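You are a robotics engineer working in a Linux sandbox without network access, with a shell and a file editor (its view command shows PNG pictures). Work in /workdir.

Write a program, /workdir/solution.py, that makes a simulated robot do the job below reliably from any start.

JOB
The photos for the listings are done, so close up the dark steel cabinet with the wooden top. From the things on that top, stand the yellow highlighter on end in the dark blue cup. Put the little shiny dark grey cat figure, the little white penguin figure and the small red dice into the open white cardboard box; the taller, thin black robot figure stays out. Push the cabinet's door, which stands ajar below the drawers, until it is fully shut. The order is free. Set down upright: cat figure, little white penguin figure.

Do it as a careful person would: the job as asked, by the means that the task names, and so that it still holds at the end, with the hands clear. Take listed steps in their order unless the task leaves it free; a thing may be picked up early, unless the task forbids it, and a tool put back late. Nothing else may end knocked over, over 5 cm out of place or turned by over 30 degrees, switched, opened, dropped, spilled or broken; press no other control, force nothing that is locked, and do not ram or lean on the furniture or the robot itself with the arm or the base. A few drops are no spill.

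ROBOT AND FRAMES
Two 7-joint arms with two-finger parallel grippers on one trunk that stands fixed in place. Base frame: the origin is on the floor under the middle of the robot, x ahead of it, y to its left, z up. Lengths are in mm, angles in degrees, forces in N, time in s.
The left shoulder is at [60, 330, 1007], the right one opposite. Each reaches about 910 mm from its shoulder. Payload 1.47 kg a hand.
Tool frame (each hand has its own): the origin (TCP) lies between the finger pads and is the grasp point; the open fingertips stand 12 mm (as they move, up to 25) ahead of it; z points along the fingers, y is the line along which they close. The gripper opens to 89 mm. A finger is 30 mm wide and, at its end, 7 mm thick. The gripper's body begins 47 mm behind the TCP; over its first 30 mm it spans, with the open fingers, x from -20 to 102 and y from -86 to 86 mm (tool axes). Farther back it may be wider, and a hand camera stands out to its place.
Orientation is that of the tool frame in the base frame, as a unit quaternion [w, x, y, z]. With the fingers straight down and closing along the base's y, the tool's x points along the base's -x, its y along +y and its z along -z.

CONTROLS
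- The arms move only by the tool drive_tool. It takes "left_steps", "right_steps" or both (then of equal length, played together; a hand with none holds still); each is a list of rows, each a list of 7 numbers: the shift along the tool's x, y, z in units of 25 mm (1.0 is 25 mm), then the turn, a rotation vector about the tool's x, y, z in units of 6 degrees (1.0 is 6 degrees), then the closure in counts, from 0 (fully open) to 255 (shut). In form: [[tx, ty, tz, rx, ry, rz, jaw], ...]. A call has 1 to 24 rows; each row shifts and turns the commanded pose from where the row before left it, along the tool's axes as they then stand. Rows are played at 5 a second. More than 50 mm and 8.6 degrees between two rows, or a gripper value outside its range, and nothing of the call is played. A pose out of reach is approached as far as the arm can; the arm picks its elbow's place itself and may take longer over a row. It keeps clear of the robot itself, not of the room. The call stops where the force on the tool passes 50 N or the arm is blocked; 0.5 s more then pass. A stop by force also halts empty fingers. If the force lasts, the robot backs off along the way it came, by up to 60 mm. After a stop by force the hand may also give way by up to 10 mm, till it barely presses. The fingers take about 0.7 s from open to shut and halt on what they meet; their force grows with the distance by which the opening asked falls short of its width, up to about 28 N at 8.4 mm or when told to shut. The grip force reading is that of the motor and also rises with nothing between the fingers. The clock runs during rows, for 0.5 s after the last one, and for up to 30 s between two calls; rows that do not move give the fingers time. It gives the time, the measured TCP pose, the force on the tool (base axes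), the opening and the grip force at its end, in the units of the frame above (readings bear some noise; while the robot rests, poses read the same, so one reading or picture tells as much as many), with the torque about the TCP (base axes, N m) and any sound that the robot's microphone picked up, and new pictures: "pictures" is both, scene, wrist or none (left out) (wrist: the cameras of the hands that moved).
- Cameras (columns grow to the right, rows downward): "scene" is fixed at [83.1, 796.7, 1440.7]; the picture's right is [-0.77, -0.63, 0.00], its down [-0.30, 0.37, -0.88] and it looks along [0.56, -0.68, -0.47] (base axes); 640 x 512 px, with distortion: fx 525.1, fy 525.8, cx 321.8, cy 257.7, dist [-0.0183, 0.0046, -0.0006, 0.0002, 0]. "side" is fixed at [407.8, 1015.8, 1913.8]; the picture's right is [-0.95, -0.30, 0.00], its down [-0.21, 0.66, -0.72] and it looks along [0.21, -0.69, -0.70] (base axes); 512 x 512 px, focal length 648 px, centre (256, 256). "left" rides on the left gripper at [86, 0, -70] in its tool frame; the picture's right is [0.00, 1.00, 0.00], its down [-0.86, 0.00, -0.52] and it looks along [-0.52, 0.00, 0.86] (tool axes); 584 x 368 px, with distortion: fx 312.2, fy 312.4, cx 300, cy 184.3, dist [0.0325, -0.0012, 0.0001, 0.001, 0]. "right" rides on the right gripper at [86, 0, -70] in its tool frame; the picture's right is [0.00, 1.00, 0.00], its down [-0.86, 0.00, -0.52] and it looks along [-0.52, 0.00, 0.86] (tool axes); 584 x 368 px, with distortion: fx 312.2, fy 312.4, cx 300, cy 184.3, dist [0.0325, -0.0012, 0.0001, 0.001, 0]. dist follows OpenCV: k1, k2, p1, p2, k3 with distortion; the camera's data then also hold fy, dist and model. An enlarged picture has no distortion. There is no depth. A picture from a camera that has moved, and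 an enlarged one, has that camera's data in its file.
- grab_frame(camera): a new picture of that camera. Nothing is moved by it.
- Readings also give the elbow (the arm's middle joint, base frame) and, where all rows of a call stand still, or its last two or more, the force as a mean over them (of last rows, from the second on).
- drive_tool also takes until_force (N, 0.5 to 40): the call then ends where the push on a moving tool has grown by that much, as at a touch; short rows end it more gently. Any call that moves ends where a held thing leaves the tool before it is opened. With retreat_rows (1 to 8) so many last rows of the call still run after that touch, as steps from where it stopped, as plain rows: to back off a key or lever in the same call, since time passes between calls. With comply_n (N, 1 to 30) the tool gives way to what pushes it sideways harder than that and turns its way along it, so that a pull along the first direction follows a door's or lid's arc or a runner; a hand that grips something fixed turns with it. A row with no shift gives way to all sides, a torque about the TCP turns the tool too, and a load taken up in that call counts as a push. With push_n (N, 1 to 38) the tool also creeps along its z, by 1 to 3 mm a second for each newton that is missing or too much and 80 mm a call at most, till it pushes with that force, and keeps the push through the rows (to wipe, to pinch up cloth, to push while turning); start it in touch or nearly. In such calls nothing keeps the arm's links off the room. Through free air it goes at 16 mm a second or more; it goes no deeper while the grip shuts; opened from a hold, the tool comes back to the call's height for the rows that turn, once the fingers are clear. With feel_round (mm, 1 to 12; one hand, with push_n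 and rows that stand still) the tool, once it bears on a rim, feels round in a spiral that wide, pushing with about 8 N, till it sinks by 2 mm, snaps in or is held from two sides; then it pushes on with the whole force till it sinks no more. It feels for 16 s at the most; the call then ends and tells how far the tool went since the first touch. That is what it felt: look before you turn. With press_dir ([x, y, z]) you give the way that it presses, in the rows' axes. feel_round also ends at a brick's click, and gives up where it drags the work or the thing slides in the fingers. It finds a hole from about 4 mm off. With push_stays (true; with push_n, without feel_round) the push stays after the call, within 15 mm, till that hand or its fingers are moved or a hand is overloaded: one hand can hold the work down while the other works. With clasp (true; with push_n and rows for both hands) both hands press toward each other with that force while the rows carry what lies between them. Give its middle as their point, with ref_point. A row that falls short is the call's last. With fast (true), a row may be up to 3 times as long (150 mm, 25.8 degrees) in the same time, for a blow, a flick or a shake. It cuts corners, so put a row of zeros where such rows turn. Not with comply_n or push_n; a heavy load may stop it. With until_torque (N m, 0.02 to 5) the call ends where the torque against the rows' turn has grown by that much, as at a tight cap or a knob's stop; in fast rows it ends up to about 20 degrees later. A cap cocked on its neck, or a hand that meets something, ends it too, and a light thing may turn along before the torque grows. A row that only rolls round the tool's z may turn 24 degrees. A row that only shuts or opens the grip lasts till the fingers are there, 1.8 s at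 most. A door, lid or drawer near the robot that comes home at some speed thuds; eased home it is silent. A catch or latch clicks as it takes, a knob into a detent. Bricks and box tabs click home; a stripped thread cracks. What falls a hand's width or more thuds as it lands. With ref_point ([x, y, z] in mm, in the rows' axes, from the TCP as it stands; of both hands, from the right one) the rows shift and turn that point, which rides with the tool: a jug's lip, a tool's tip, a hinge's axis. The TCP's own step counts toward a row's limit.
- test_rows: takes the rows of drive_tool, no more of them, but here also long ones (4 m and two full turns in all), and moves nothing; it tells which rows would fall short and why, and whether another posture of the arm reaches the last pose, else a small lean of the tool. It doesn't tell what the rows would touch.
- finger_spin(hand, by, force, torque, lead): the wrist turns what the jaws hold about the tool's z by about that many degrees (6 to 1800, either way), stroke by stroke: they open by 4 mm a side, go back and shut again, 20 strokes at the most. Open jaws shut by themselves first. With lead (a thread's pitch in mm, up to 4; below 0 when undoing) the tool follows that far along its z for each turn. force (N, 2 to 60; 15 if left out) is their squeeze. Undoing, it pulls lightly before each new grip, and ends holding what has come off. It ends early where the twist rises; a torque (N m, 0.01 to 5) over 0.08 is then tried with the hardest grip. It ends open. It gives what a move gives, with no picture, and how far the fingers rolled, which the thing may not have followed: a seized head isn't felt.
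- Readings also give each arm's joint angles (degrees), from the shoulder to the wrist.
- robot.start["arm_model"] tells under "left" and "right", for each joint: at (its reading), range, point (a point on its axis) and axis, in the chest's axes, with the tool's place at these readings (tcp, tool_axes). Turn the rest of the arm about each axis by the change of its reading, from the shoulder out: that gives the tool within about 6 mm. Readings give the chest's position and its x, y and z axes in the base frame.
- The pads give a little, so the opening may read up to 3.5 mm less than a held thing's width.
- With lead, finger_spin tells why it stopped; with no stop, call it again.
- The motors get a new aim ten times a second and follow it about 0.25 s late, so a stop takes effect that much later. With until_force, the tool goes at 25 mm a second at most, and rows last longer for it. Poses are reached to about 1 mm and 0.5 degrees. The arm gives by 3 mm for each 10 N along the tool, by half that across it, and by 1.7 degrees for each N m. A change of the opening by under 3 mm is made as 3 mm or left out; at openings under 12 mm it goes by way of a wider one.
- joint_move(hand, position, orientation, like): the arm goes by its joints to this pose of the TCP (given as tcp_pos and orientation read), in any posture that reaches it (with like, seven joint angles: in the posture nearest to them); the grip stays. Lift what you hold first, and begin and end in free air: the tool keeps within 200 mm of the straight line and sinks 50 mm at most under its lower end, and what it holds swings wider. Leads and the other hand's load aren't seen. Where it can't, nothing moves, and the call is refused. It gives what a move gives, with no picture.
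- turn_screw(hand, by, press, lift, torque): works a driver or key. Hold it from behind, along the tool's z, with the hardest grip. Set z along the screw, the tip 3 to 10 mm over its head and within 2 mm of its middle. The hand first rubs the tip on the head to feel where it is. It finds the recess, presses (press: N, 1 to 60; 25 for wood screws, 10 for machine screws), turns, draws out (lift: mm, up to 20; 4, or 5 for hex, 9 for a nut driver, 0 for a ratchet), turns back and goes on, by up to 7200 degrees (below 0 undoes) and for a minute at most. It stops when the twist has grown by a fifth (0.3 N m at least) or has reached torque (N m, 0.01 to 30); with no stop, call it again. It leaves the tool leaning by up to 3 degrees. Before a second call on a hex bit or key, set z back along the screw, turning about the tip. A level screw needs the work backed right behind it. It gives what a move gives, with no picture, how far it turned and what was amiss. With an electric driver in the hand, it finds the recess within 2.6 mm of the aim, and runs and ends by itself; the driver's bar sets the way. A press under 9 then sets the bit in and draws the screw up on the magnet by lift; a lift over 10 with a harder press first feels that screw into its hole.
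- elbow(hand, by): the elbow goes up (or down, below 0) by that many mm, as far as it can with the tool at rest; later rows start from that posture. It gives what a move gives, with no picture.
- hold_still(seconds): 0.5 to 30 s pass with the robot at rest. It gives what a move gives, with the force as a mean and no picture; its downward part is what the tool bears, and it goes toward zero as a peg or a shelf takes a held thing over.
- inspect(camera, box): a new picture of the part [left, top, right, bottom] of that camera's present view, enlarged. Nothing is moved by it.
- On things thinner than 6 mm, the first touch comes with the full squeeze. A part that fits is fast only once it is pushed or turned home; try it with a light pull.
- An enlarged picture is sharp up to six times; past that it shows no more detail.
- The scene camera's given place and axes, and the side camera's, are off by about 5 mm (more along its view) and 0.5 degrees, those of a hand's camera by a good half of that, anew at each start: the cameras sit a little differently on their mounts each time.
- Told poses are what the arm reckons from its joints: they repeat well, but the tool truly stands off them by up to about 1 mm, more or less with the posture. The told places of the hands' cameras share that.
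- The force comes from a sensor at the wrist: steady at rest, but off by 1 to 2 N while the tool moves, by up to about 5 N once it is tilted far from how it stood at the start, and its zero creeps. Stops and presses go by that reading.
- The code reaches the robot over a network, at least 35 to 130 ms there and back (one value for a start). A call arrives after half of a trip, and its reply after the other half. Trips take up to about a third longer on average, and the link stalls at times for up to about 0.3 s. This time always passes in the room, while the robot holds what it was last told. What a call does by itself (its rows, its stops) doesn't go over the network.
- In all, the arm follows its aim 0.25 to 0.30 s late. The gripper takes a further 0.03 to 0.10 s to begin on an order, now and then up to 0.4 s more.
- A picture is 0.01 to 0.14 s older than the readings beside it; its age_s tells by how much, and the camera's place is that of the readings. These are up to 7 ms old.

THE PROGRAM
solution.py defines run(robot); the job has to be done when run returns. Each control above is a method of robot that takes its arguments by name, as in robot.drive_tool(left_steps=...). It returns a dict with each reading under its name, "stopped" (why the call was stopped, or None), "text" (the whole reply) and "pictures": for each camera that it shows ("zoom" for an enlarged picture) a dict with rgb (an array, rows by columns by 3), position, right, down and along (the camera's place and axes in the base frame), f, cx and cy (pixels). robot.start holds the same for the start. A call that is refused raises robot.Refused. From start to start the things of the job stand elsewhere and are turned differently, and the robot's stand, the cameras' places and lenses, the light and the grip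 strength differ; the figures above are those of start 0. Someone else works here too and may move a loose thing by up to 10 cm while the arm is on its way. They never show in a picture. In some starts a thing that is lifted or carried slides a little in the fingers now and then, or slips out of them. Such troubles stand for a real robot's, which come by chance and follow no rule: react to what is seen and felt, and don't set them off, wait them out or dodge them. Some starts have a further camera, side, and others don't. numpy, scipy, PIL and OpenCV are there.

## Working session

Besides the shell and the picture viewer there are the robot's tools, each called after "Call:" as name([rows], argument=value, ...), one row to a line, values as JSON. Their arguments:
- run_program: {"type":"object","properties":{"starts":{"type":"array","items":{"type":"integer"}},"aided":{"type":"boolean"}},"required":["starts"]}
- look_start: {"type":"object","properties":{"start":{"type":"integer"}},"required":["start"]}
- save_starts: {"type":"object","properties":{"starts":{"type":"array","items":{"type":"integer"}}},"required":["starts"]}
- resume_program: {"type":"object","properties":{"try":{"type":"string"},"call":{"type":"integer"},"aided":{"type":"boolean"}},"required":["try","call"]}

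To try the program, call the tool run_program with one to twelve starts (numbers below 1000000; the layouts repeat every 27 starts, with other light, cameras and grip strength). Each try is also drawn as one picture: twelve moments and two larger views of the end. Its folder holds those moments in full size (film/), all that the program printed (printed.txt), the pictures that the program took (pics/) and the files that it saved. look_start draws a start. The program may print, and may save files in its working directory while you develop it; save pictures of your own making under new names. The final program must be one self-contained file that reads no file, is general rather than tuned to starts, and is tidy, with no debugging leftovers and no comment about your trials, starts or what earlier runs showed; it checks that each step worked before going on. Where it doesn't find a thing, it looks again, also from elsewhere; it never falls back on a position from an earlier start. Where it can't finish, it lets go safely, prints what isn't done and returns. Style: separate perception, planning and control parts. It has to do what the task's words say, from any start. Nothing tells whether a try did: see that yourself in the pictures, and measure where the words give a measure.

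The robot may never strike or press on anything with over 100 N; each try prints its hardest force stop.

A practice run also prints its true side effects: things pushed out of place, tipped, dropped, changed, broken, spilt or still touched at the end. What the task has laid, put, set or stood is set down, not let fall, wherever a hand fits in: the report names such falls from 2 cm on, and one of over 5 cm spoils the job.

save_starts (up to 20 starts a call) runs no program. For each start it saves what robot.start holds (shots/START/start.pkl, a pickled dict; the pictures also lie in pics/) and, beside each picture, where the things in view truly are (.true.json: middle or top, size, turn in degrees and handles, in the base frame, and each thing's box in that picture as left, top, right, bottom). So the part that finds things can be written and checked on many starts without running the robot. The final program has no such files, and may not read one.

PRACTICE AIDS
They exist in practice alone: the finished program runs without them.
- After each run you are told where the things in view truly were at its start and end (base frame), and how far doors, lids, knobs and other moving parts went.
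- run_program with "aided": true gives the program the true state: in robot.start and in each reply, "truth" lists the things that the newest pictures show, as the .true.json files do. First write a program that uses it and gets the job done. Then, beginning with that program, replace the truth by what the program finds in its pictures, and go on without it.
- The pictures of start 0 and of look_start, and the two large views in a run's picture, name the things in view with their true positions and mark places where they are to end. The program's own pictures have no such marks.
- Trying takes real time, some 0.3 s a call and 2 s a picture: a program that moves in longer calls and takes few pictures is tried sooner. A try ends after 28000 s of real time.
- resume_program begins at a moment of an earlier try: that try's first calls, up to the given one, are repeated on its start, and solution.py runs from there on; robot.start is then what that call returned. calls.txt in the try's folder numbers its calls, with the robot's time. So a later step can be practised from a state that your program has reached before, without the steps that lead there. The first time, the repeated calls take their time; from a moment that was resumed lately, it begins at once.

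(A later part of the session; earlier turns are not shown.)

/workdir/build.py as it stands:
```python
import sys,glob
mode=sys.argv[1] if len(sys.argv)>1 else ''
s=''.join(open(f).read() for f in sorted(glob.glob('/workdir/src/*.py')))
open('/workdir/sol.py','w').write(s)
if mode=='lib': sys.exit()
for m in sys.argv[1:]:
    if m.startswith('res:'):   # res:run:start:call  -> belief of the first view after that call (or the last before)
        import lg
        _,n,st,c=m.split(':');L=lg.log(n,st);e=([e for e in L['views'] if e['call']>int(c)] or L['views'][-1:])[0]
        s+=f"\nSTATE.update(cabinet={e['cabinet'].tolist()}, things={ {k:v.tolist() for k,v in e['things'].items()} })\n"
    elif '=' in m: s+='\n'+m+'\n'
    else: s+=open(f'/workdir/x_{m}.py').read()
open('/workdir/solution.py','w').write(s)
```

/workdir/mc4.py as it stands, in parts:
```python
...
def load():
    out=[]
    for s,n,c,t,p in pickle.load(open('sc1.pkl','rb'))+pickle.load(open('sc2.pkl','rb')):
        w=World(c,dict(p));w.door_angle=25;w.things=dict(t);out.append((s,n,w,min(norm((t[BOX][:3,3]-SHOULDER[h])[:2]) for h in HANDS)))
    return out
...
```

Call:
run_program(starts=[224,225,226,1000,1013,2345,5678,31415,77777,123456,500001,999983])

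```text
start 224: the program ran to its end; ended at 394 s after 262 calls; force stops 0; side effects: none; picture: runs/027_start224/film.png
truly, at the start (base frame, mm): highlighter middle [552.0, -250.0, 937.0], turned -49.0 degrees; pen cup top [636.0, 187.0, 934.0], turned 128.0 degrees; little cat figure middle [656.0, -150.0, 955.0], turned -174.0 degrees; open white box top [849.0, 5.0, 933.0], turned 146.0 degrees; little penguin figure middle [651.0, -322.0, 950.0], turned 151.0 degrees; dice middle [535.0, 81.0, 939.0], turned 103.0 degrees; second cabinet door middle [384.0, -371.0, 382.0], turned to 25.0 degrees (shut 0.0, open 110.0); light tent button middle [447.0, -435.0, 1130.0], slid to -0.0 (shut 0.0, open 2.0); brush cup middle [636.0, 187.0, 985.0], turned 128.0 degrees
truly, at the end (base frame, mm): highlighter middle [650.0, 189.0, 982.0], turned -154.0 degrees; little cat figure middle [804.0, 8.0, 958.0], turned -178.0 degrees; open white box top [849.0, 5.0, 933.0], turned 146.0 degrees; little penguin figure middle [861.0, -5.0, 953.0], turned -151.0 degrees; dice middle [840.0, 35.0, 942.0], turned 174.0 degrees; second cabinet door middle [519.0, -397.0, 382.0], turned to -0.0 degrees (shut 0.0, open 110.0)
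truly, parts that move: second cabinet door turns from 0 (shut) to 110 (open) degrees: 25 at the start, -0 to 25 on the way, -0 at the end; light tent button slides from 0 (shut) to 2 (open) mm: -0 at the start, -0 to -0 on the way, -0 at the end; turntable button slides from 0 (shut) to 2 (open) mm: -0 at the start, -0 to -0 on the way, -0 at the end; turntable plate turns from 0 (shut) to 360 (open) degrees: -0 at the start, -0 to -0 on the way, -0 at the end; third cabinet shallow drawer slides from 0 (shut) to 320 (open) mm: 0 at the start, 0 to 0 on the way, 0 at the end; second cabinet shallow drawer slides from 0 (shut) to 320 (open) mm: 0 at the start, 0 to 0 on the way, 0 at the end; second cabinet tool drawer slides from 0 (shut) to 320 (open) mm: 0 at the start, 0 to 0 on the way, 0 at the end; second cabinet lowest drawer slides from 0 (shut) to 320 (open) mm: 0 at the start, 0 to 0 on the way, 0 at the end
All done.

start 225: the program ran to its end; ended at 399 s after 288 calls; force stops 0; side effects: none; picture: runs/027_start225/film.png
truly, at the start (base frame, mm): highlighter middle [467.0, 491.0, 937.0], turned -152.0 degrees; little cat figure middle [593.0, 507.0, 955.0], turned -6.0 degrees; open white box top [419.0, 643.0, 933.0], turned -160.0 degrees; little penguin figure middle [275.0, 546.0, 950.0], turned 66.0 degrees; dice middle [315.0, 705.0, 939.0], turned -19.0 degrees; second cabinet door middle [393.0, 222.0, 382.0], turned to 25.0 degrees (shut 0.0, open 110.0); open box middle [419.0, 643.0, 960.0], turned -160.0 degrees; turntable button middle [654.0, 138.0, 988.0], slid to -0.0 (shut 0.0, open 2.0); brush cup middle [333.0, 798.0, 985.0], turned 125.0 degrees; light tent cord middle [623.0, 693.0, 946.0]
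truly, at the end (base frame, mm): highlighter middle [345.0, 807.0, 981.0], turned -171.0 degrees; little cat figure middle [454.0, 633.0, 958.0], turned -146.0 degrees; open white box top [419.0, 643.0, 933.0], turned -160.0 degrees; little penguin figure middle [431.0, 668.0, 953.0], turned 143.0 degrees; dice middle [404.0, 626.0, 942.0], turned -167.0 degrees; second cabinet door middle [506.0, 299.0, 382.0], turned to -0.0 degrees (shut 0.0, open 110.0); open box middle [419.0, 643.0, 960.0], turned -160.0 degrees; brush cup middle [333.0, 798.0, 985.0], turned 125.0 degrees
truly, parts that move: second cabinet door turns from 0 (shut) to 110 (open) degrees: 25 at the start, 0 to 25 on the way, -0 at the end; turntable button slides from 0 (shut) to 2 (open) mm: -0 at the start, -0 to -0 on the way, -0 at the end; third cabinet shallow drawer slides from 0 (shut) to 320 (open) mm: 0 at the start, 0 to 0 on the way, 0 at the end; second cabinet shallow drawer slides from 0 (shut) to 320 (open) mm: 0 at the start, 0 to 0 on the way, 0 at the end; turntable plate turns from 0 (shut) to 360 (open) degrees: -0 at the start, -0 to -0 on the way, -0 at the end; second cabinet tool drawer slides from 0 (shut) to 320 (open) mm: 0 at the start, 0 to 0 on the way, 0 at the end; second cabinet lowest drawer slides from 0 (shut) to 320 (open) mm: 0 at the start, 0 to 0 on the way, 0 at the end; third cabinet tool drawer slides from 0 (shut) to 320 (open) mm: 0 at the start, 0 to 0 on the way, 0 at the end
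All done.

start 226: the program ran to its end; ended at 415 s after 282 calls; force stops 0; side effects: none; picture: runs/027_start226/film.png
truly, at the start (base frame, mm): highlighter middle [581.0, -75.0, 937.0], turned 72.0 degrees; pen cup top [604.0, 71.0, 934.0], turned 88.0 degrees; little cat figure middle [724.0, -48.0, 955.0], turned -137.0 degrees; open white box top [840.0, 72.0, 933.0], turned -28.0 degrees; little penguin figure middle [756.0, -279.0, 950.0], turned -35.0 degrees; dice middle [678.0, 116.0, 939.0], turned 166.0 degrees; second cabinet door middle [434.0, -321.0, 382.0], turned to 25.0 degrees (shut 0.0, open 110.0); light tent button middle [497.0, -385.0, 1130.0], slid to -0.0 (shut 0.0, open 2.0); brush cup middle [604.0, 71.0, 985.0], turned 88.0 degrees
truly, at the end (base frame, mm): highlighter middle [607.0, 86.0, 983.0], turned -93.0 degrees; little cat figure middle [837.0, 58.0, 958.0], turned 164.0 degrees; open white box top [840.0, 72.0, 933.0], turned -28.0 degrees; little penguin figure middle [801.0, 75.0, 953.0], turned 72.0 degrees; dice middle [830.0, 99.0, 942.0], turned -84.0 degrees; second cabinet door middle [569.0, -346.0, 382.0], turned to -0.0 degrees (shut 0.0, open 110.0); light tent button middle [497.0, -385.0, 1130.0], slid to -0.0 (shut 0.0, open 2.0)
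truly, parts that move: second cabinet door turns from 0 (shut) to 110 (open) degrees: 25 at the start, -0 to 25 on the way, -0 at the end; light tent button slides from 0 (shut) to 2 (open) mm: -0 at the start, -0 to -0 on the way, -0 at the end; turntable button slides from 0 (shut) to 2 (open) mm: -0 at the start, -0 to -0 on the way, -0 at the end; turntable plate turns from 0 (shut) to 360 (open) degrees: -0 at the start, -0 to -0 on the way, -0 at the end; third cabinet shallow drawer slides from 0 (shut) to 320 (open) mm: 0 at the start, 0 to 0 on the way, 0 at the end; second cabinet shallow drawer slides from 0 (shut) to 320 (open) mm: 0 at the start, 0 to 0 on the way, 0 at the end; second cabinet tool drawer slides from 0 (shut) to 320 (open) mm: 0 at the start, 0 to 0 on the way, 0 at the end; second cabinet lowest drawer slides from 0 (shut) to 320 (open) mm: 0 at the start, 0 to 0 on the way, 0 at the end
All done.

start 1000: the program ran to its end; ended at 340 s after 241 calls; force stops 0; side effects: none; picture: runs/027_start1000/film.png
truly, at the start (base frame, mm): highlighter middle [686.0, -37.0, 937.0], turned -141.0 degrees; pen cup top [595.0, 149.0, 934.0], turned -107.0 degrees; little cat figure middle [598.0, 12.0, 955.0], turned -135.0 degrees; open white box top [944.0, 197.0, 933.0], turned -180.0 degrees; little penguin figure middle [727.0, -168.0, 950.0], turned -8.0 degrees; dice middle [717.0, 155.0, 939.0], turned -79.0 degrees; second cabinet door middle [434.0, -221.0, 382.0], turned to 25.0 degrees (shut 0.0, open 110.0); light tent button middle [497.0, -285.0, 1130.0], slid to -0.0 (shut 0.0, open 2.0); turntable button middle [560.0, -465.0, 988.0], slid to -0.0 (shut 0.0, open 2.0); brush cup middle [595.0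, 149.0, 985.0], turned -107.0 degrees
truly, at the end (base frame, mm): highlighter middle [597.0, 160.0, 983.0], turned 85.0 degrees; pen cup top [595.0, 149.0, 934.0], turned -107.0 degrees; little cat figure middle [945.0, 206.0, 958.0], turned -144.0 degrees; open white box top [944.0, 197.0, 933.0], turned -180.0 degrees; little penguin figure middle [920.0, 176.0, 953.0], turned 8.0 degrees; dice middle [907.0, 217.0, 942.0], turned -85.0 degrees; second cabinet door middle [569.0, -247.0, 382.0], turned to -0.0 degrees (shut 0.0, open 110.0); light tent button middle [497.0, -285.0, 1130.0], slid to -0.0 (shut 0.0, open 2.0)
truly, parts that move: second cabinet door turns from 0 (shut) to 110 (open) degrees: 25 at the start, -0 to 25 on the way, -0 at the end; light tent button slides from 0 (shut) to 2 (open) mm: -0 at the start, -0 to -0 on the way, -0 at the end; turntable button slides from 0 (shut) to 2 (open) mm: -0 at the start, -0 to -0 on the way, -0 at the end; turntable plate turns from 0 (shut) to 360 (open) degrees: -0 at the start, -0 to -0 on the way, -0 at the end; third cabinet shallow drawer slides from 0 (shut) to 320 (open) mm: 0 at the start, 0 to 0 on the way, 0 at the end; second cabinet shallow drawer slides from 0 (shut) to 320 (open) mm: 0 at the start, 0 to 0 on the way, 0 at the end; second cabinet tool drawer slides from 0 (shut) to 320 (open) mm: 0 at the start, 0 to 0 on the way, 0 at the end; second cabinet lowest drawer slides from 0 (shut) to 320 (open) mm: 0 at the start, 0 to 0 on the way, 0 at the end
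Looking again, since the dice is not where it was
All done.

start 1013: the program ran to its end; ended at 352 s after 242 calls; force stops 0; side effects: none; picture: runs/027_start1013/film.png
truly, at the start (base frame, mm): highlighter middle [653.0, 23.0, 937.0], turned 173.0 degrees; pen cup top [711.0, 342.0, 934.0], turned -98.0 degrees; little cat figure middle [856.0, -79.0, 955.0], turned -156.0 degrees; open white box top [908.0, 258.0, 933.0], turned 140.0 degrees; little penguin figure middle [720.0, 122.0, 950.0], turned -115.0 degrees; dice middle [861.0, 34.0, 939.0], turned 87.0 degrees; second cabinet door middle [484.0, -171.0, 382.0], turned to 25.0 degrees (shut 0.0, open 110.0); light tent button middle [547.0, -235.0, 1130.0], slid to -0.0 (shut 0.0, open 2.0)
truly, at the end (base frame, mm): highlighter middle [721.0, 334.0, 983.0], turned -41.0 degrees; pen cup top [711.0, 342.0, 934.0], turned -98.0 degrees; little cat figure middle [931.0, 244.0, 958.0], turned -105.0 degrees; open white box top [908.0, 258.0, 933.0], turned 140.0 degrees; little penguin figure middle [869.0, 274.0, 953.0], turned -148.0 degrees; dice middle [911.0, 279.0, 942.0], turned 83.0 degrees; second cabinet door middle [619.0, -197.0, 382.0], turned to -0.0 degrees (shut 0.0, open 110.0)
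truly, parts that move: second cabinet door turns from 0 (shut) to 110 (open) degrees: 25 at the start, -0 to 25 on the way, -0 at the end; light tent button slides from 0 (shut) to 2 (open) mm: -0 at the start, -0 to -0 on the way, -0 at the end; turntable plate turns from 0 (shut) to 360 (open) degrees: -0 at the start, -0 to -0 on the way, -0 at the end; third cabinet shallow drawer slides from 0 (shut) to 320 (open) mm: 0 at the start, 0 to 0 on the way, 0 at the end; second cabinet shallow drawer slides from 0 (shut) to 320 (open) mm: 0 at the start, 0 to 0 on the way, 0 at the end; second cabinet tool drawer slides from 0 (shut) to 320 (open) mm: 0 at the start, 0 to 0 on the way, 0 at the end; second cabinet lowest drawer slides from 0 (shut) to 320 (open) mm: 0 at the start, 0 to 0 on the way, 0 at the end; third cabinet tool drawer slides from 0 (shut) to 320 (open) mm: 0 at the start, 0 to 0 on the way, 0 at the end
All done.

start 2345: the program ran to its end; ended at 1632 s after 1253 calls; force stops 0; side effects: mini penguin tipped; picture: runs/027_start2345/film.png
truly, at the start (base frame, mm): highlighter middle [463.0, 502.0, 937.0], turned 39.0 degrees; pen cup top [173.0, 663.0, 934.0], turned -120.0 degrees; little cat figure middle [450.0, 562.0, 955.0], turned -36.0 degrees; open white box top [318.0, 755.0, 933.0], turned -92.0 degrees; little penguin figure middle [384.0, 452.0, 950.0], turned -106.0 degrees; dice middle [353.0, 536.0, 939.0], turned 171.0 degrees; second cabinet door middle [392.0, 222.0, 382.0], turned to 25.0 degrees (shut 0.0, open 110.0); brush cup middle [173.0, 663.0, 985.0], turned -120.0 degrees; turntable button middle [654.0, 138.0, 988.0], slid to -0.0 (shut 0.0, open 2.0)
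truly, at the end (base frame, mm): highlighter middle [157.0, 657.0, 982.0], turned 34.0 degrees; pen cup top [173.0, 663.0, 934.0], turned -120.0 degrees; little cat figure middle [324.0, 705.0, 958.0], turned 13.0 degrees; open white box top [318.0, 755.0, 933.0], turned -92.0 degrees; little penguin figure middle [428.0, 638.0, 938.0], turned 161.0 degrees; dice middle [337.0, 755.0, 942.0], turned 164.0 degrees; second cabinet door middle [506.0, 299.0, 382.0], turned to -0.0 degrees (shut 0.0, open 110.0); brush cup middle [173.0, 663.0, 985.0], turned -120.0 degrees; open box middle [318.0, 755.0, 960.0], turned -92.0 degrees
truly, parts that move: second cabinet door turns from 0 (shut) to 110 (open) degrees: 25 at the start, -0 to 25 on the way, -0 at the end; turntable button slides from 0 (shut) to 2 (open) mm: -0 at the start, -0 to -0 on the way, -0 at the end; third cabinet shallow drawer slides from 0 (shut) to 320 (open) mm: 0 at the start, 0 to 0 on the way, 0 at the end; second cabinet shallow drawer slides from 0 (shut) to 320 (open) mm: 0 at the start, 0 to 0 on the way, 0 at the end; turntable plate turns from 0 (shut) to 360 (open) degrees: -0 at the start, -0 to -0 on the way, -0 at the end; second cabinet tool drawer slides from 0 (shut) to 320 (open) mm: 0 at the start, 0 to 0 on the way, 0 at the end; second cabinet lowest drawer slides from 0 (shut) to 320 (open) mm: 0 at the start, 0 to 0 on the way, 0 at the end; third cabinet tool drawer slides from 0 (shut) to 320 (open) mm: 0 at the start, 0 to 0 on the way, 0 at the end
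Looking again, since the dice is not in the hand
Looking again, since the penguin figure is not in the hand
Looking again, since the penguin figure is not in the hand
Looking again, since the penguin figure is not in the hand
Looking again, since the penguin figure is not in the hand
Looking again, since the penguin figure is not in the hand
Looking again, since the penguin figure is not in the hand
Looking again, since the penguin figure is not in the hand
Looking again, since the penguin figure is not in the hand
Looking again, since the penguin figure is not in the hand
Looking again, since the penguin figure is not in the hand
Looking again, since the penguin figure is not in the hand
Looking again, since the penguin figure is not in the hand
Looking again, since the penguin figure is not in the hand
Not done: the penguin figure is not in the box as asked

start 5678: the program ran to its end; ended at 377 s after 260 calls; force stops 0; side effects: none; picture: runs/027_start5678/film.png
truly, at the start (base frame, mm): highlighter middle [552.0, -250.0, 937.0], turned -49.0 degrees; pen cup top [636.0, 187.0, 934.0], turned 128.0 degrees; little cat figure middle [656.0, -150.0, 955.0], turned -174.0 degrees; open white box top [849.0, 5.0, 933.0], turned 146.0 degrees; little penguin figure middle [651.0, -322.0, 950.0], turned 151.0 degrees; dice middle [535.0, 81.0, 939.0], turned 103.0 degrees; second cabinet door middle [384.0, -371.0, 382.0], turned to 25.0 degrees (shut 0.0, open 110.0); light tent button middle [447.0, -435.0, 1130.0], slid to -0.0 (shut 0.0, open 2.0)
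truly, at the end (base frame, mm): highlighter middle [648.0, 191.0, 981.0], turned -149.0 degrees; little cat figure middle [804.0, 10.0, 958.0], turned -164.0 degrees; open white box top [849.0, 5.0, 933.0], turned 146.0 degrees; little penguin figure middle [853.0, 4.0, 953.0], turned -91.0 degrees; dice middle [837.0, 38.0, 942.0], turned 85.0 degrees; second cabinet door middle [519.0, -397.0, 382.0], turned to -0.0 degrees (shut 0.0, open 110.0)
truly, parts that move: second cabinet door turns from 0 (shut) to 110 (open) degrees: 25 at the start, -0 to 25 on the way, -0 at the end; light tent button slides from 0 (shut) to 2 (open) mm: -0 at the start, -0 to -0 on the way, -0 at the end; turntable button slides from 0 (shut) to 2 (open) mm: -0 at the start, -0 to -0 on the way, -0 at the end; turntable plate turns from 0 (shut) to 360 (open) degrees: -0 at the start, -0 to -0 on the way, -0 at the end; third cabinet shallow drawer slides from 0 (shut) to 320 (open) mm: 0 at the start, 0 to 0 on the way, 0 at the end; second cabinet shallow drawer slides from 0 (shut) to 320 (open) mm: 0 at the start, 0 to 0 on the way, 0 at the end; second cabinet tool drawer slides from 0 (shut) to 320 (open) mm: 0 at the start, 0 to 0 on the way, 0 at the end; second cabinet lowest drawer slides from 0 (shut) to 320 (open) mm: 0 at the start, 0 to 0 on the way, 0 at the end
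All done.

start 31415: the program ran to its end; ended at 448 s after 293 calls; force stops 0; side effects: none; picture: runs/027_start31415/film.png
truly, at the start (base frame, mm): highlighter middle [653.0, 23.0, 937.0], turned 173.0 degrees; pen cup top [711.0, 342.0, 934.0], turned -98.0 degrees; little cat figure middle [856.0, -79.0, 955.0], turned -156.0 degrees; open white box top [908.0, 258.0, 933.0], turned 140.0 degrees; little penguin figure middle [720.0, 122.0, 950.0], turned -115.0 degrees; dice middle [861.0, 34.0, 939.0], turned 87.0 degrees; second cabinet door middle [484.0, -171.0, 382.0], turned to 25.0 degrees (shut 0.0, open 110.0); light tent button middle [547.0, -235.0, 1130.0], slid to -0.0 (shut 0.0, open 2.0)
truly, at the end (base frame, mm): highlighter middle [720.0, 333.0, 983.0], turned -37.0 degrees; little cat figure middle [922.0, 242.0, 958.0], turned -150.0 degrees; open white box top [908.0, 258.0, 933.0], turned 140.0 degrees; little penguin figure middle [871.0, 269.0, 953.0], turned -104.0 degrees; dice middle [913.0, 282.0, 942.0], turned 85.0 degrees; second cabinet door middle [619.0, -197.0, 382.0], turned to -0.0 degrees (shut 0.0, open 110.0)
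truly, parts that move: second cabinet door turns from 0 (shut) to 110 (open) degrees: 25 at the start, -0 to 25 on the way, -0 at the end; light tent button slides from 0 (shut) to 2 (open) mm: -0 at the start, -0 to -0 on the way, -0 at the end; turntable plate turns from 0 (shut) to 360 (open) degrees: -0 at the start, -0 to -0 on the way, -0 at the end; third cabinet shallow drawer slides from 0 (shut) to 320 (open) mm: 0 at the start, 0 to 0 on the way, 0 at the end; second cabinet shallow drawer slides from 0 (shut) to 320 (open) mm: 0 at the start, 0 to 0 on the way, 0 at the end; second cabinet tool drawer slides from 0 (shut) to 320 (open) mm: 0 at the start, 0 to 0 on the way, 0 at the end; second cabinet lowest drawer slides from 0 (shut) to 320 (open) mm: 0 at the start, 0 to 0 on the way, 0 at the end; third cabinet tool drawer slides from 0 (shut) to 320 (open) mm: 0 at the start, 0 to 0 on the way, 0 at the end
All done.

start 77777: the program ran to its end; ended at 508 s after 372 calls; force stops 0; side effects: none; picture: runs/027_start77777/film.png
truly, at the start (base frame, mm): highlighter middle [771.0, 41.0, 937.0], turned -99.0 degrees; pen cup top [654.0, 305.0, 934.0], turned 110.0 degrees; little cat figure middle [694.0, 104.0, 955.0], turned -173.0 degrees; open white box top [922.0, 257.0, 933.0], turned 68.0 degrees; little penguin figure middle [690.0, -96.0, 950.0], turned 23.0 degrees; dice middle [759.0, 236.0, 939.0], turned -52.0 degrees; second cabinet door middle [484.0, -171.0, 382.0], turned to 25.0 degrees (shut 0.0, open 110.0); light tent button middle [547.0, -235.0, 1130.0], slid to -0.0 (shut 0.0, open 2.0); brush cup middle [654.0, 305.0, 985.0], turned 110.0 degrees; turntable button middle [610.0, -415.0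, 988.0], slid to -0.0 (shut 0.0, open 2.0)
truly, at the end (base frame, mm): highlighter middle [668.0, 306.0, 982.0], turned -141.0 degrees; little cat figure middle [878.0, 218.0, 958.0], turned 161.0 degrees; open white box top [922.0, 257.0, 933.0], turned 68.0 degrees; little penguin figure middle [914.0, 281.0, 953.0], turned 55.0 degrees; dice middle [910.0, 242.0, 942.0], turned -102.0 degrees; second cabinet door middle [619.0, -197.0, 382.0], turned to -0.0 degrees (shut 0.0, open 110.0)
truly, parts that move: second cabinet door turns from 0 (shut) to 110 (open) degrees: 25 at the start, -0 to 25 on the way, -0 at the end; light tent button slides from 0 (shut) to 2 (open) mm: -0 at the start, -0 to -0 on the way, -0 at the end; turntable button slides from 0 (shut) to 2 (open) mm: -0 at the start, -0 to -0 on the way, -0 at the end; turntable plate turns from 0 (shut) to 360 (open) degrees: -0 at the start, -0 to -0 on the way, -0 at the end; third cabinet shallow drawer slides from 0 (shut) to 320 (open) mm: 0 at the start, 0 to 0 on the way, 0 at the end; second cabinet shallow drawer slides from 0 (shut) to 320 (open) mm: 0 at the start, 0 to 0 on the way, 0 at the end; second cabinet tool drawer slides from 0 (shut) to 320 (open) mm: 0 at the start, 0 to 0 on the way, 0 at the end; second cabinet lowest drawer slides from 0 (shut) to 320 (open) mm: 0 at the start, 0 to 0 on the way, 0 at the end
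Looking again, since the highlighter is not in the hand
Looking again, since the cat figure is not in the hand
All done.

start 123456: the program ran to its end; ended at 551 s after 379 calls; force stops 0; side effects: none; picture: runs/027_start123456/film.png
truly, at the start (base frame, mm): highlighter middle [529.0, -134.0, 937.0], turned -110.0 degrees; pen cup top [657.0, -106.0, 934.0], turned 139.0 degrees; little cat figure middle [802.0, -308.0, 955.0], turned 14.0 degrees; open white box top [841.0, 42.0, 933.0], turned 48.0 degrees; little penguin figure middle [555.0, -337.0, 950.0], turned -130.0 degrees; dice middle [714.0, 38.0, 939.0], turned 21.0 degrees; second cabinet door middle [384.0, -371.0, 382.0], turned to 25.0 degrees (shut 0.0, open 110.0); light tent button middle [447.0, -435.0, 1130.0], slid to -0.0 (shut 0.0, open 2.0); brush cup middle [657.0, -106.0, 985.0], turned 139.0 degrees
truly, at the end (base frame, mm): highlighter middle [657.0, -94.0, 981.0], turned -91.0 degrees; pen cup top [657.0, -106.0, 934.0], turned 139.0 degrees; little cat figure middle [816.0, 50.0, 958.0], turned 98.0 degrees; open white box top [841.0, 42.0, 933.0], turned 48.0 degrees; little penguin figure middle [811.0, 17.0, 953.0], turned 28.0 degrees; dice middle [848.0, 28.0, 942.0], turned -38.0 degrees; second cabinet door middle [519.0, -396.0, 382.0], turned to -0.0 degrees (shut 0.0, open 110.0)
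truly, parts that move: second cabinet door turns from 0 (shut) to 110 (open) degrees: 25 at the start, -0 to 25 on the way, -0 at the end; light tent button slides from 0 (shut) to 2 (open) mm: -0 at the start, -0 to -0 on the way, -0 at the end; turntable button slides from 0 (shut) to 2 (open) mm: -0 at the start, -0 to -0 on the way, -0 at the end; third cabinet shallow drawer slides from 0 (shut) to 320 (open) mm: 0 at the start, 0 to 0 on the way, 0 at the end; turntable plate turns from 0 (shut) to 360 (open) degrees: -0 at the start, -0 to -0 on the way, -0 at the end; second cabinet shallow drawer slides from 0 (shut) to 320 (open) mm: 0 at the start, 0 to 0 on the way, 0 at the end; second cabinet tool drawer slides from 0 (shut) to 320 (open) mm: 0 at the start, 0 to 0 on the way, 0 at the end; third cabinet tool drawer slides from 0 (shut) to 320 (open) mm: 0 at the start, 0 to 0 on the way, 0 at the end
Looking again, since the penguin figure is not in the hand
All done.

start 500001: the program ran to its end; ended at 449 s after 281 calls; force stops 0; side effects: none; picture: runs/027_start500001/film.png
truly, at the start (base frame, mm): highlighter middle [727.0, -378.0, 937.0], turned 157.0 degrees; pen cup top [636.0, 170.0, 934.0], turned -169.0 degrees; little cat figure middle [767.0, -168.0, 955.0], turned 114.0 degrees; open white box top [786.0, -6.0, 933.0], turned 96.0 degrees; little penguin figure middle [774.0, -270.0, 950.0], turned -70.0 degrees; dice middle [820.0, -207.0, 939.0], turned 2.0 degrees; second cabinet door middle [434.0, -421.0, 382.0], turned to 25.0 degrees (shut 0.0, open 110.0); light tent button middle [497.0, -485.0, 1130.0], slid to -0.0 (shut 0.0, open 2.0); brush cup middle [636.0, 170.0, 985.0], turned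 -169.0 degrees; open box middle [786.0, -6.0, 960.0], turned 96.0 degrees; turntable button middle [560.0, -665.0, 988.0], slid to -0.0 (shut 0.0, open 2.0); little robot figure middle [850.0, 201.0, 968.0], turned -180.0 degrees; turntable plate middle [655.0, -665.0, 1020.0], turned to -0.0 degrees (shut 0.0, open 360.0); third cabinet shallow drawer middle [713.0, 193.0, 813.0], slid to 0.0 (shut 0.0, open 320.0)
truly, at the end (base frame, mm): highlighter middle [638.0, 176.0, 983.0], turned 158.0 degrees; pen cup top [636.0, 170.0, 934.0], turned -169.0 degrees; little cat figure middle [771.0, 31.0, 958.0], turned 161.0 degrees; open white box top [786.0, -2.0, 933.0], turned 96.0 degrees; little penguin figure middle [775.0, -45.0, 953.0], turned -50.0 degrees; dice middle [793.0, -5.0, 942.0], turned 7.0 degrees; second cabinet door middle [569.0, -446.0, 382.0], turned to -0.0 degrees (shut 0.0, open 110.0)
truly, parts that move: second cabinet door turns from 0 (shut) to 110 (open) degrees: 25 at the start, -0 to 25 on the way, -0 at the end; light tent button slides from 0 (shut) to 2 (open) mm: -0 at the start, -0 to -0 on the way, -0 at the end; turntable button slides from 0 (shut) to 2 (open) mm: -0 at the start, -0 to -0 on the way, -0 at the end; turntable plate turns from 0 (shut) to 360 (open) degrees: -0 at the start, -0 to -0 on the way, -0 at the end; third cabinet shallow drawer slides from 0 (shut) to 320 (open) mm: 0 at the start, 0 to 0 on the way, 0 at the end; second cabinet shallow drawer slides from 0 (shut) to 320 (open) mm: 0 at the start, 0 to 0 on the way, 0 at the end; second cabinet tool drawer slides from 0 (shut) to 320 (open) mm: 0 at the start, 0 to 0 on the way, 0 at the end; second cabinet lowest drawer slides from 0 (shut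) to 320 (open) mm: 0 at the start, 0 to 0 on the way, 0 at the end
All done.

start 999983: the program ran to its end; ended at 390 s after 257 calls; force stops 0; side effects: none; picture: runs/027_start999983/film.png
truly, at the start (base frame, mm): highlighter middle [627.0, -97.0, 937.0], turned 11.0 degrees; pen cup top [621.0, 100.0, 934.0], turned 74.0 degrees; little cat figure middle [630.0, -291.0, 955.0], turned 180.0 degrees; open white box top [815.0, 116.0, 933.0], turned 22.0 degrees; little penguin figure middle [723.0, -178.0, 950.0], turned -141.0 degrees; dice middle [827.0, -118.0, 939.0], turned -5.0 degrees; second cabinet door middle [434.0, -321.0, 382.0], turned to 25.0 degrees (shut 0.0, open 110.0); light tent button middle [497.0, -385.0, 1130.0], slid to -0.0 (shut 0.0, open 2.0); brush cup middle [621.0, 100.0, 985.0], turned 74.0 degrees
truly, at the end (base frame, mm): highlighter middle [633.0, 105.0, 981.0], turned -157.0 degrees; pen cup top [621.0, 100.0, 934.0], turned 74.0 degrees; little cat figure middle [845.0, 141.0, 958.0], turned -96.0 degrees; little penguin figure middle [826.0, 106.0, 953.0], turned -145.0 degrees; dice middle [785.0, 98.0, 942.0], turned 21.0 degrees; second cabinet door middle [569.0, -346.0, 382.0], turned to -0.0 degrees (shut 0.0, open 110.0); light tent button middle [497.0, -385.0, 1130.0], slid to -0.0 (shut 0.0, open 2.0)
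truly, parts that move: second cabinet door turns from 0 (shut) to 110 (open) degrees: 25 at the start, -0 to 25 on the way, -0 at the end; light tent button slides from 0 (shut) to 2 (open) mm: -0 at the start, -0 to -0 on the way, -0 at the end; turntable button slides from 0 (shut) to 2 (open) mm: -0 at the start, -0 to -0 on the way, -0 at the end; turntable plate turns from 0 (shut) to 360 (open) degrees: -0 at the start, -0 to -0 on the way, -0 at the end; third cabinet shallow drawer slides from 0 (shut) to 320 (open) mm: 0 at the start, 0 to 0 on the way, 0 at the end; second cabinet shallow drawer slides from 0 (shut) to 320 (open) mm: 0 at the start, 0 to 0 on the way, 0 at the end; second cabinet tool drawer slides from 0 (shut) to 320 (open) mm: 0 at the start, 0 to 0 on the way, 0 at the end; second cabinet lowest drawer slides from 0 (shut) to 320 (open) mm: 0 at the start, 0 to 0 on the way, 0 at the end
All done.
```

```bash
cd /workdir; wc -l runs/027_start2345/calls.txt; sed -n 1,3p runs/027_start2345/calls.txt | cut -c1-200; grep -n -i "left the tool" runs/027_start2345/calls.txt | cut -c1-140; ls runs/027_start2345/pics | wc -l; python3 build.py dev MOST_VIEWS=140
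```

```text
1253 runs/027_start2345/calls.txt
1 2.0 s joint_move
2 4.1 s joint_move
3 5.3 s joint_move
508
```

Call:
run_program(starts=[2345], aided=true)

```text
start 2345: the program ran to its end; ended at 377 s after 265 calls; force stops 0; side effects: none; picture: runs/028_start2345/film.png
truly, at the start (base frame, mm): highlighter middle [463.0, 502.0, 937.0], turned 39.0 degrees; pen cup top [173.0, 663.0, 934.0], turned -120.0 degrees; little cat figure middle [450.0, 562.0, 955.0], turned -36.0 degrees; open white box top [318.0, 755.0, 933.0], turned -92.0 degrees; little penguin figure middle [384.0, 452.0, 950.0], turned -106.0 degrees; dice middle [353.0, 536.0, 939.0], turned 171.0 degrees; second cabinet door middle [392.0, 222.0, 382.0], turned to 25.0 degrees (shut 0.0, open 110.0); brush cup middle [173.0, 663.0, 985.0], turned -120.0 degrees; turntable button middle [654.0, 138.0, 988.0], slid to -0.0 (shut 0.0, open 2.0)
truly, at the end (base frame, mm): highlighter middle [185.0, 662.0, 981.0], turned -149.0 degrees; pen cup top [173.0, 663.0, 934.0], turned -120.0 degrees; little cat figure middle [334.0, 702.0, 958.0], turned -124.0 degrees; open white box top [318.0, 755.0, 933.0], turned -92.0 degrees; little penguin figure middle [297.0, 737.0, 953.0], turned -97.0 degrees; dice middle [336.0, 755.0, 942.0], turned 74.0 degrees; second cabinet door middle [506.0, 299.0, 382.0], turned to -0.0 degrees (shut 0.0, open 110.0); brush cup middle [173.0, 663.0, 985.0], turned -120.0 degrees; open box middle [318.0, 755.0, 960.0], turned -92.0 degrees
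truly, parts that move: second cabinet door turns from 0 (shut) to 110 (open) degrees: 25 at the start, -0 to 25 on the way, -0 at the end; turntable button slides from 0 (shut) to 2 (open) mm: -0 at the start, -0 to -0 on the way, -0 at the end; third cabinet shallow drawer slides from 0 (shut) to 320 (open) mm: 0 at the start, 0 to 0 on the way, 0 at the end; second cabinet shallow drawer slides from 0 (shut) to 320 (open) mm: 0 at the start, 0 to 0 on the way, 0 at the end; turntable plate turns from 0 (shut) to 360 (open) degrees: -0 at the start, -0 to -0 on the way, -0 at the end; second cabinet tool drawer slides from 0 (shut) to 320 (open) mm: 0 at the start, 0 to 0 on the way, 0 at the end; second cabinet lowest drawer slides from 0 (shut) to 320 (open) mm: 0 at the start, 0 to 0 on the way, 0 at the end; third cabinet tool drawer slides from 0 (shut) to 320 (open) mm: 0 at the start, 0 to 0 on the way, 0 at the end
All done.
```

```bash
cd /workdir && ls runs/027_start2345/pics | grep png | sed 's/.png//' | sed -n 1,254p | xargs | cut -c1-700; cat runs/027_start2345/pics/$(ls runs/027_start2345/pics | grep json | sed -n 60p) | tr -d ' \n' | cut -c1-500; echo; python3 - <<'EOF'
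import itertools
L=[l.split() for l in open('/workdir/runs/027_start2345/calls.txt')]
s=''.join({'joint_move':'j','drive_tool':'d','grab_frame':'P'}[l[3]] for l in L)
for i in range(0,700,100): print(i+1,L[i][1],s[i:i+100])
EOF
```

```text
000_left 000_right 000_scene 000_side 017_left 020_left 025_left 034_left 036_left 038_left 041_left 058_left 060_left 074_left 080_left 083_left 085_left 087_left 096_left 1001_left 1003_left 1006_left 1011_left 1016_left 1019_left 1022_left 1028_left 1037_left 1044_left 1046_left 1048_left 104_left 1050_left 1058_left 1065_left 1071_left 1073_left 1076_left 1081_left 1087_left 1090_left 1093_left 1098_left 1108_left 1115_left 1117_left 1119_left 111_left 1121_left 1129_left 1136_left 1143_left 1145_left 1148_left 1153_left 1158_left 1161_left 1164_left 1169_left 1179_left 117_left 1186_left 1188_left 1190_left 1192_left 119_left 1200_left 1208_left 1214_left 1216_left 1219_left 1224_left 1
{"position":[416.3,554.0,1111.6],"right":[0.9873,-0.1585,-0.0039],"down":[-0.1492,-0.9204,-0.3615],"along":[0.0537,0.3574,-0.9324],"f":312.2,"cx":300.0,"cy":184.3,"fy":312.4,"dist":[0.0325,-0.0012,0.0001,0.001,0],"model":"radial","age_s":0.026}

1 2.0 jjjjjdjjjjjjjPjjPjjjPjjjjddPdPdPdPdddjjjjjjjjjdPdPdddddjjjjjPjjddPdPdPdPdddjjjPjjjjjjPjjjjjPjjddPdPd
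101 132.6 PdPdddjjdPdPdddddjjjPjjjjjjjjPjjjjjjjjPjjjjjjjjPjjjjjjjjjjddPdPdPdPdddjjjjjPjjjjjjPjjjjjPjjjjjPjjjjj
201 258.0 jjjPjjjjPjjPjjjjPjjjjPjjPjjPjjjjPjjjjjjjjPjjPjjjPjjjPjjjjjjjPjjjjjjjjPjjjjjjjjPjjjjPjjPjjjPjjjPjjjjP
301 443.0 jjjjjjjjPjjjjjjjjPjjjjjjjjPjjjjddPdPdPdPdddjjdPdPdddddjjjjjPjjjjjjjjPjjjjjjPjjjjjjPjjjjjPjPjjPjjjjPj
401 566.1 jjjPjjPjjPjjjjPjjjjjjjjPjjjjddPdPdPdPdddjjjPjjjPjjjjjPjPjjPjjjjPjjjjPjjjPjjPjjjjPjjjjjjjjPjjjjjddPdP
501 693.6 dPdPdddjjjPjjjjjjPjjjjjPjPjjPjjjjPjjjjPjjPjjPjjjjPjjjjjjjjPjjjjjddPdPdPdPdddjjjPjjjjjjPjjjjjPjPjjPjj
601 807.0 jjPjjjjPjjPjjPjjjjPjjjjjjjjPjjjjjddPdPdPdPdddjjjPjjjPjjjjjPjPjjPjjjjPjjjjPjjjPjjPjjjjPjjjjjjjjPjjjjj
```

```bash
cd /workdir && python3 - <<'EOF'
import re,cv2,glob,numpy as np,json
L=[l.split() for l in open('runs/027_start2345/calls.txt')]
s=''.join({'joint_move':'j','drive_tool':'d','grab_frame':'P'}[l[3]] for l in L)
ims=[]
for m in list(re.finditer('dPdPdPdPddd',s))[3:12]:
    c=m.start()+8;f=glob.glob(f'runs/027_start2345/pics/{c+3:03d}_*.png')[0];j=json.load(open(f[:-3]+'json'))
    im=cv2.resize(cv2.imread(f)[150:368,170:430],None,fx=1.15,fy=1.15);cv2.putText(im,f'{c} {f[-8:-4]}',(4,20),0,0.6,(0,255,255),2);ims.append(im);print(c,j['position'],np.round(j['along'],2))
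cv2.imwrite('v.png',np.vstack([np.hstack(ims[:4]),np.hstack(ims[5:9])]))
EOF
```

```text
Traceback (most recent call last):
  File "<stdin>", line 6, in <module>
IndexError: list index out of range
```

View /workdir/v.png

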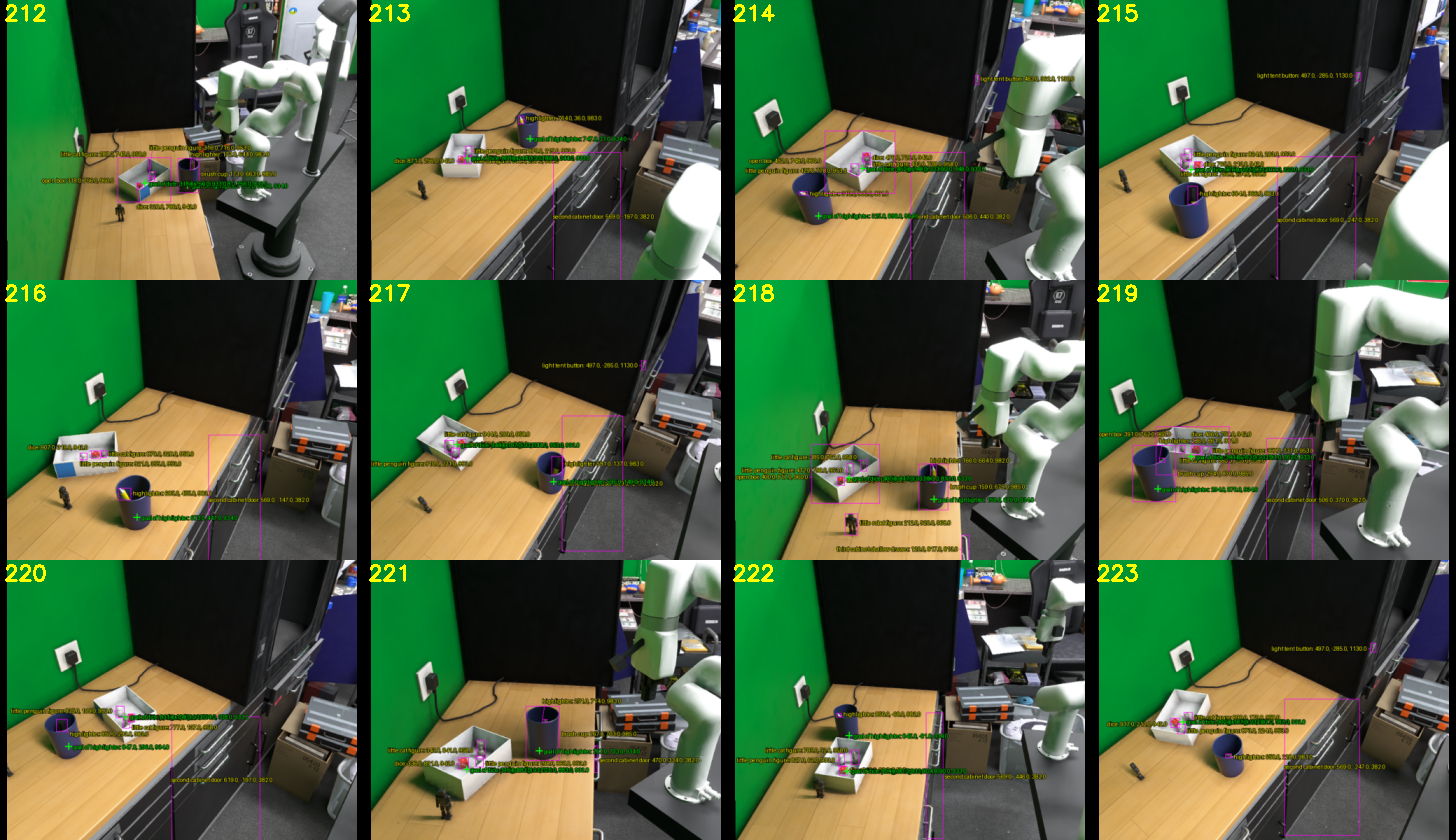

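```bash
cd /workdir && ls && ls runs | tail -30 && wc -l src/* && diff -rq src src_v3; cat runs/027_start2345/printed.txt
```

```text
a.txt
a0.txt
a1.txt
b.txt
build.py
dev.py
e1.py
e2.py
e3.py
e4.py
e5.py
e90.py
e91.py
e92.py
ed.py
final_a.py
fuzz.py
fv016.pkl
fv017.pkl
fz.txt
kin0.py
lg.py
mc.py
mc2.py
mc3.py
mc4.py
mc5.py
mont.py
o.txt
o0.txt
o1.txt
o2.txt
off.py
off_a.txt
off_b.txt
pics
probe_lib.py
pt.py
r0.pkl
r1.pkl
runs
sc1.pkl
sc2.pkl
shots
sol.py
solution.py
src
src_v1
src_v2
src_v3
start0
t1.py
t10.py
t11.py
t12.py
t13.py
t14.py
t15.py
t16.py
t17.py
t18.py
t19.py
t2.py
t20.py
t21.py
t22.py
t23.py
t24.py
t25.py
t26.py
t27.py
t28.py
t29.py
t3.py
t30.py
t31.py
t32.py
t33.py
t34.py
t35.py
t36.py
t37.py
t38.py
t39.py
t4.py
t40.py
t41.py
t42.py
t43.py
t44.py
t45.py
t46.py
t47.py
t48.py
t49.py
t5.py
t50.py
t51.py
t52.py
t53.py
t54.py
t55.py
t56.py
t57.py
t58.py
t6.py
t60.py
t61.py
t62.py
t63.py
t64.py
t65.py
t66.py
t67.py
t68.py
t69.py
t7.py
t8.py
t9.py
tab.py
unused.py
v
v.png
v63.png
vw.py
wrap.py
x_aid.py
x_boxdrop.py
x_dev.py
x_probe.py
x_slip.py
025_start207
025_start208
025_start209
025_start210
025_start211
026_start212
026_start213
026_start214
026_start215
026_start216
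026_start217
026_start218
026_start219
026_start220
026_start221
026_start222
026_start223
027_start1000
027_start1013
027_start123456
027_start224
027_start225
027_start226
027_start2345
027_start31415
027_start500001
027_start5678
027_start77777
027_start999983
028_start2345
   293 src/10_models.py
    55 src/20_world.py
   132 src/24_views.py
   223 src/26_finding.py
   116 src/28_eyes.py
   260 src/30_planning.py
    99 src/32_paths.py
   346 src/34_grasps.py
   178 src/36_door.py
   116 src/40_control.py
   358 src/50_job.py
  2176 total
Looking again, since the dice is not in the hand
Looking again, since the penguin figure is not in the hand
Looking again, since the penguin figure is not in the hand
Looking again, since the penguin figure is not in the hand
Looking again, since the penguin figure is not in the hand
Looking again, since the penguin figure is not in the hand
Looking again, since the penguin figure is not in the hand
Looking again, since the penguin figure is not in the hand
Looking again, since the penguin figure is not in the hand
Looking again, since the penguin figure is not in the hand
Looking again, since the penguin figure is not in the hand
Looking again, since the penguin figure is not in the hand
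Looking again, since the penguin figure is not in the hand
Looking again, since the penguin figure is not in the hand
Not done: the penguin figure is not in the box as asked
```

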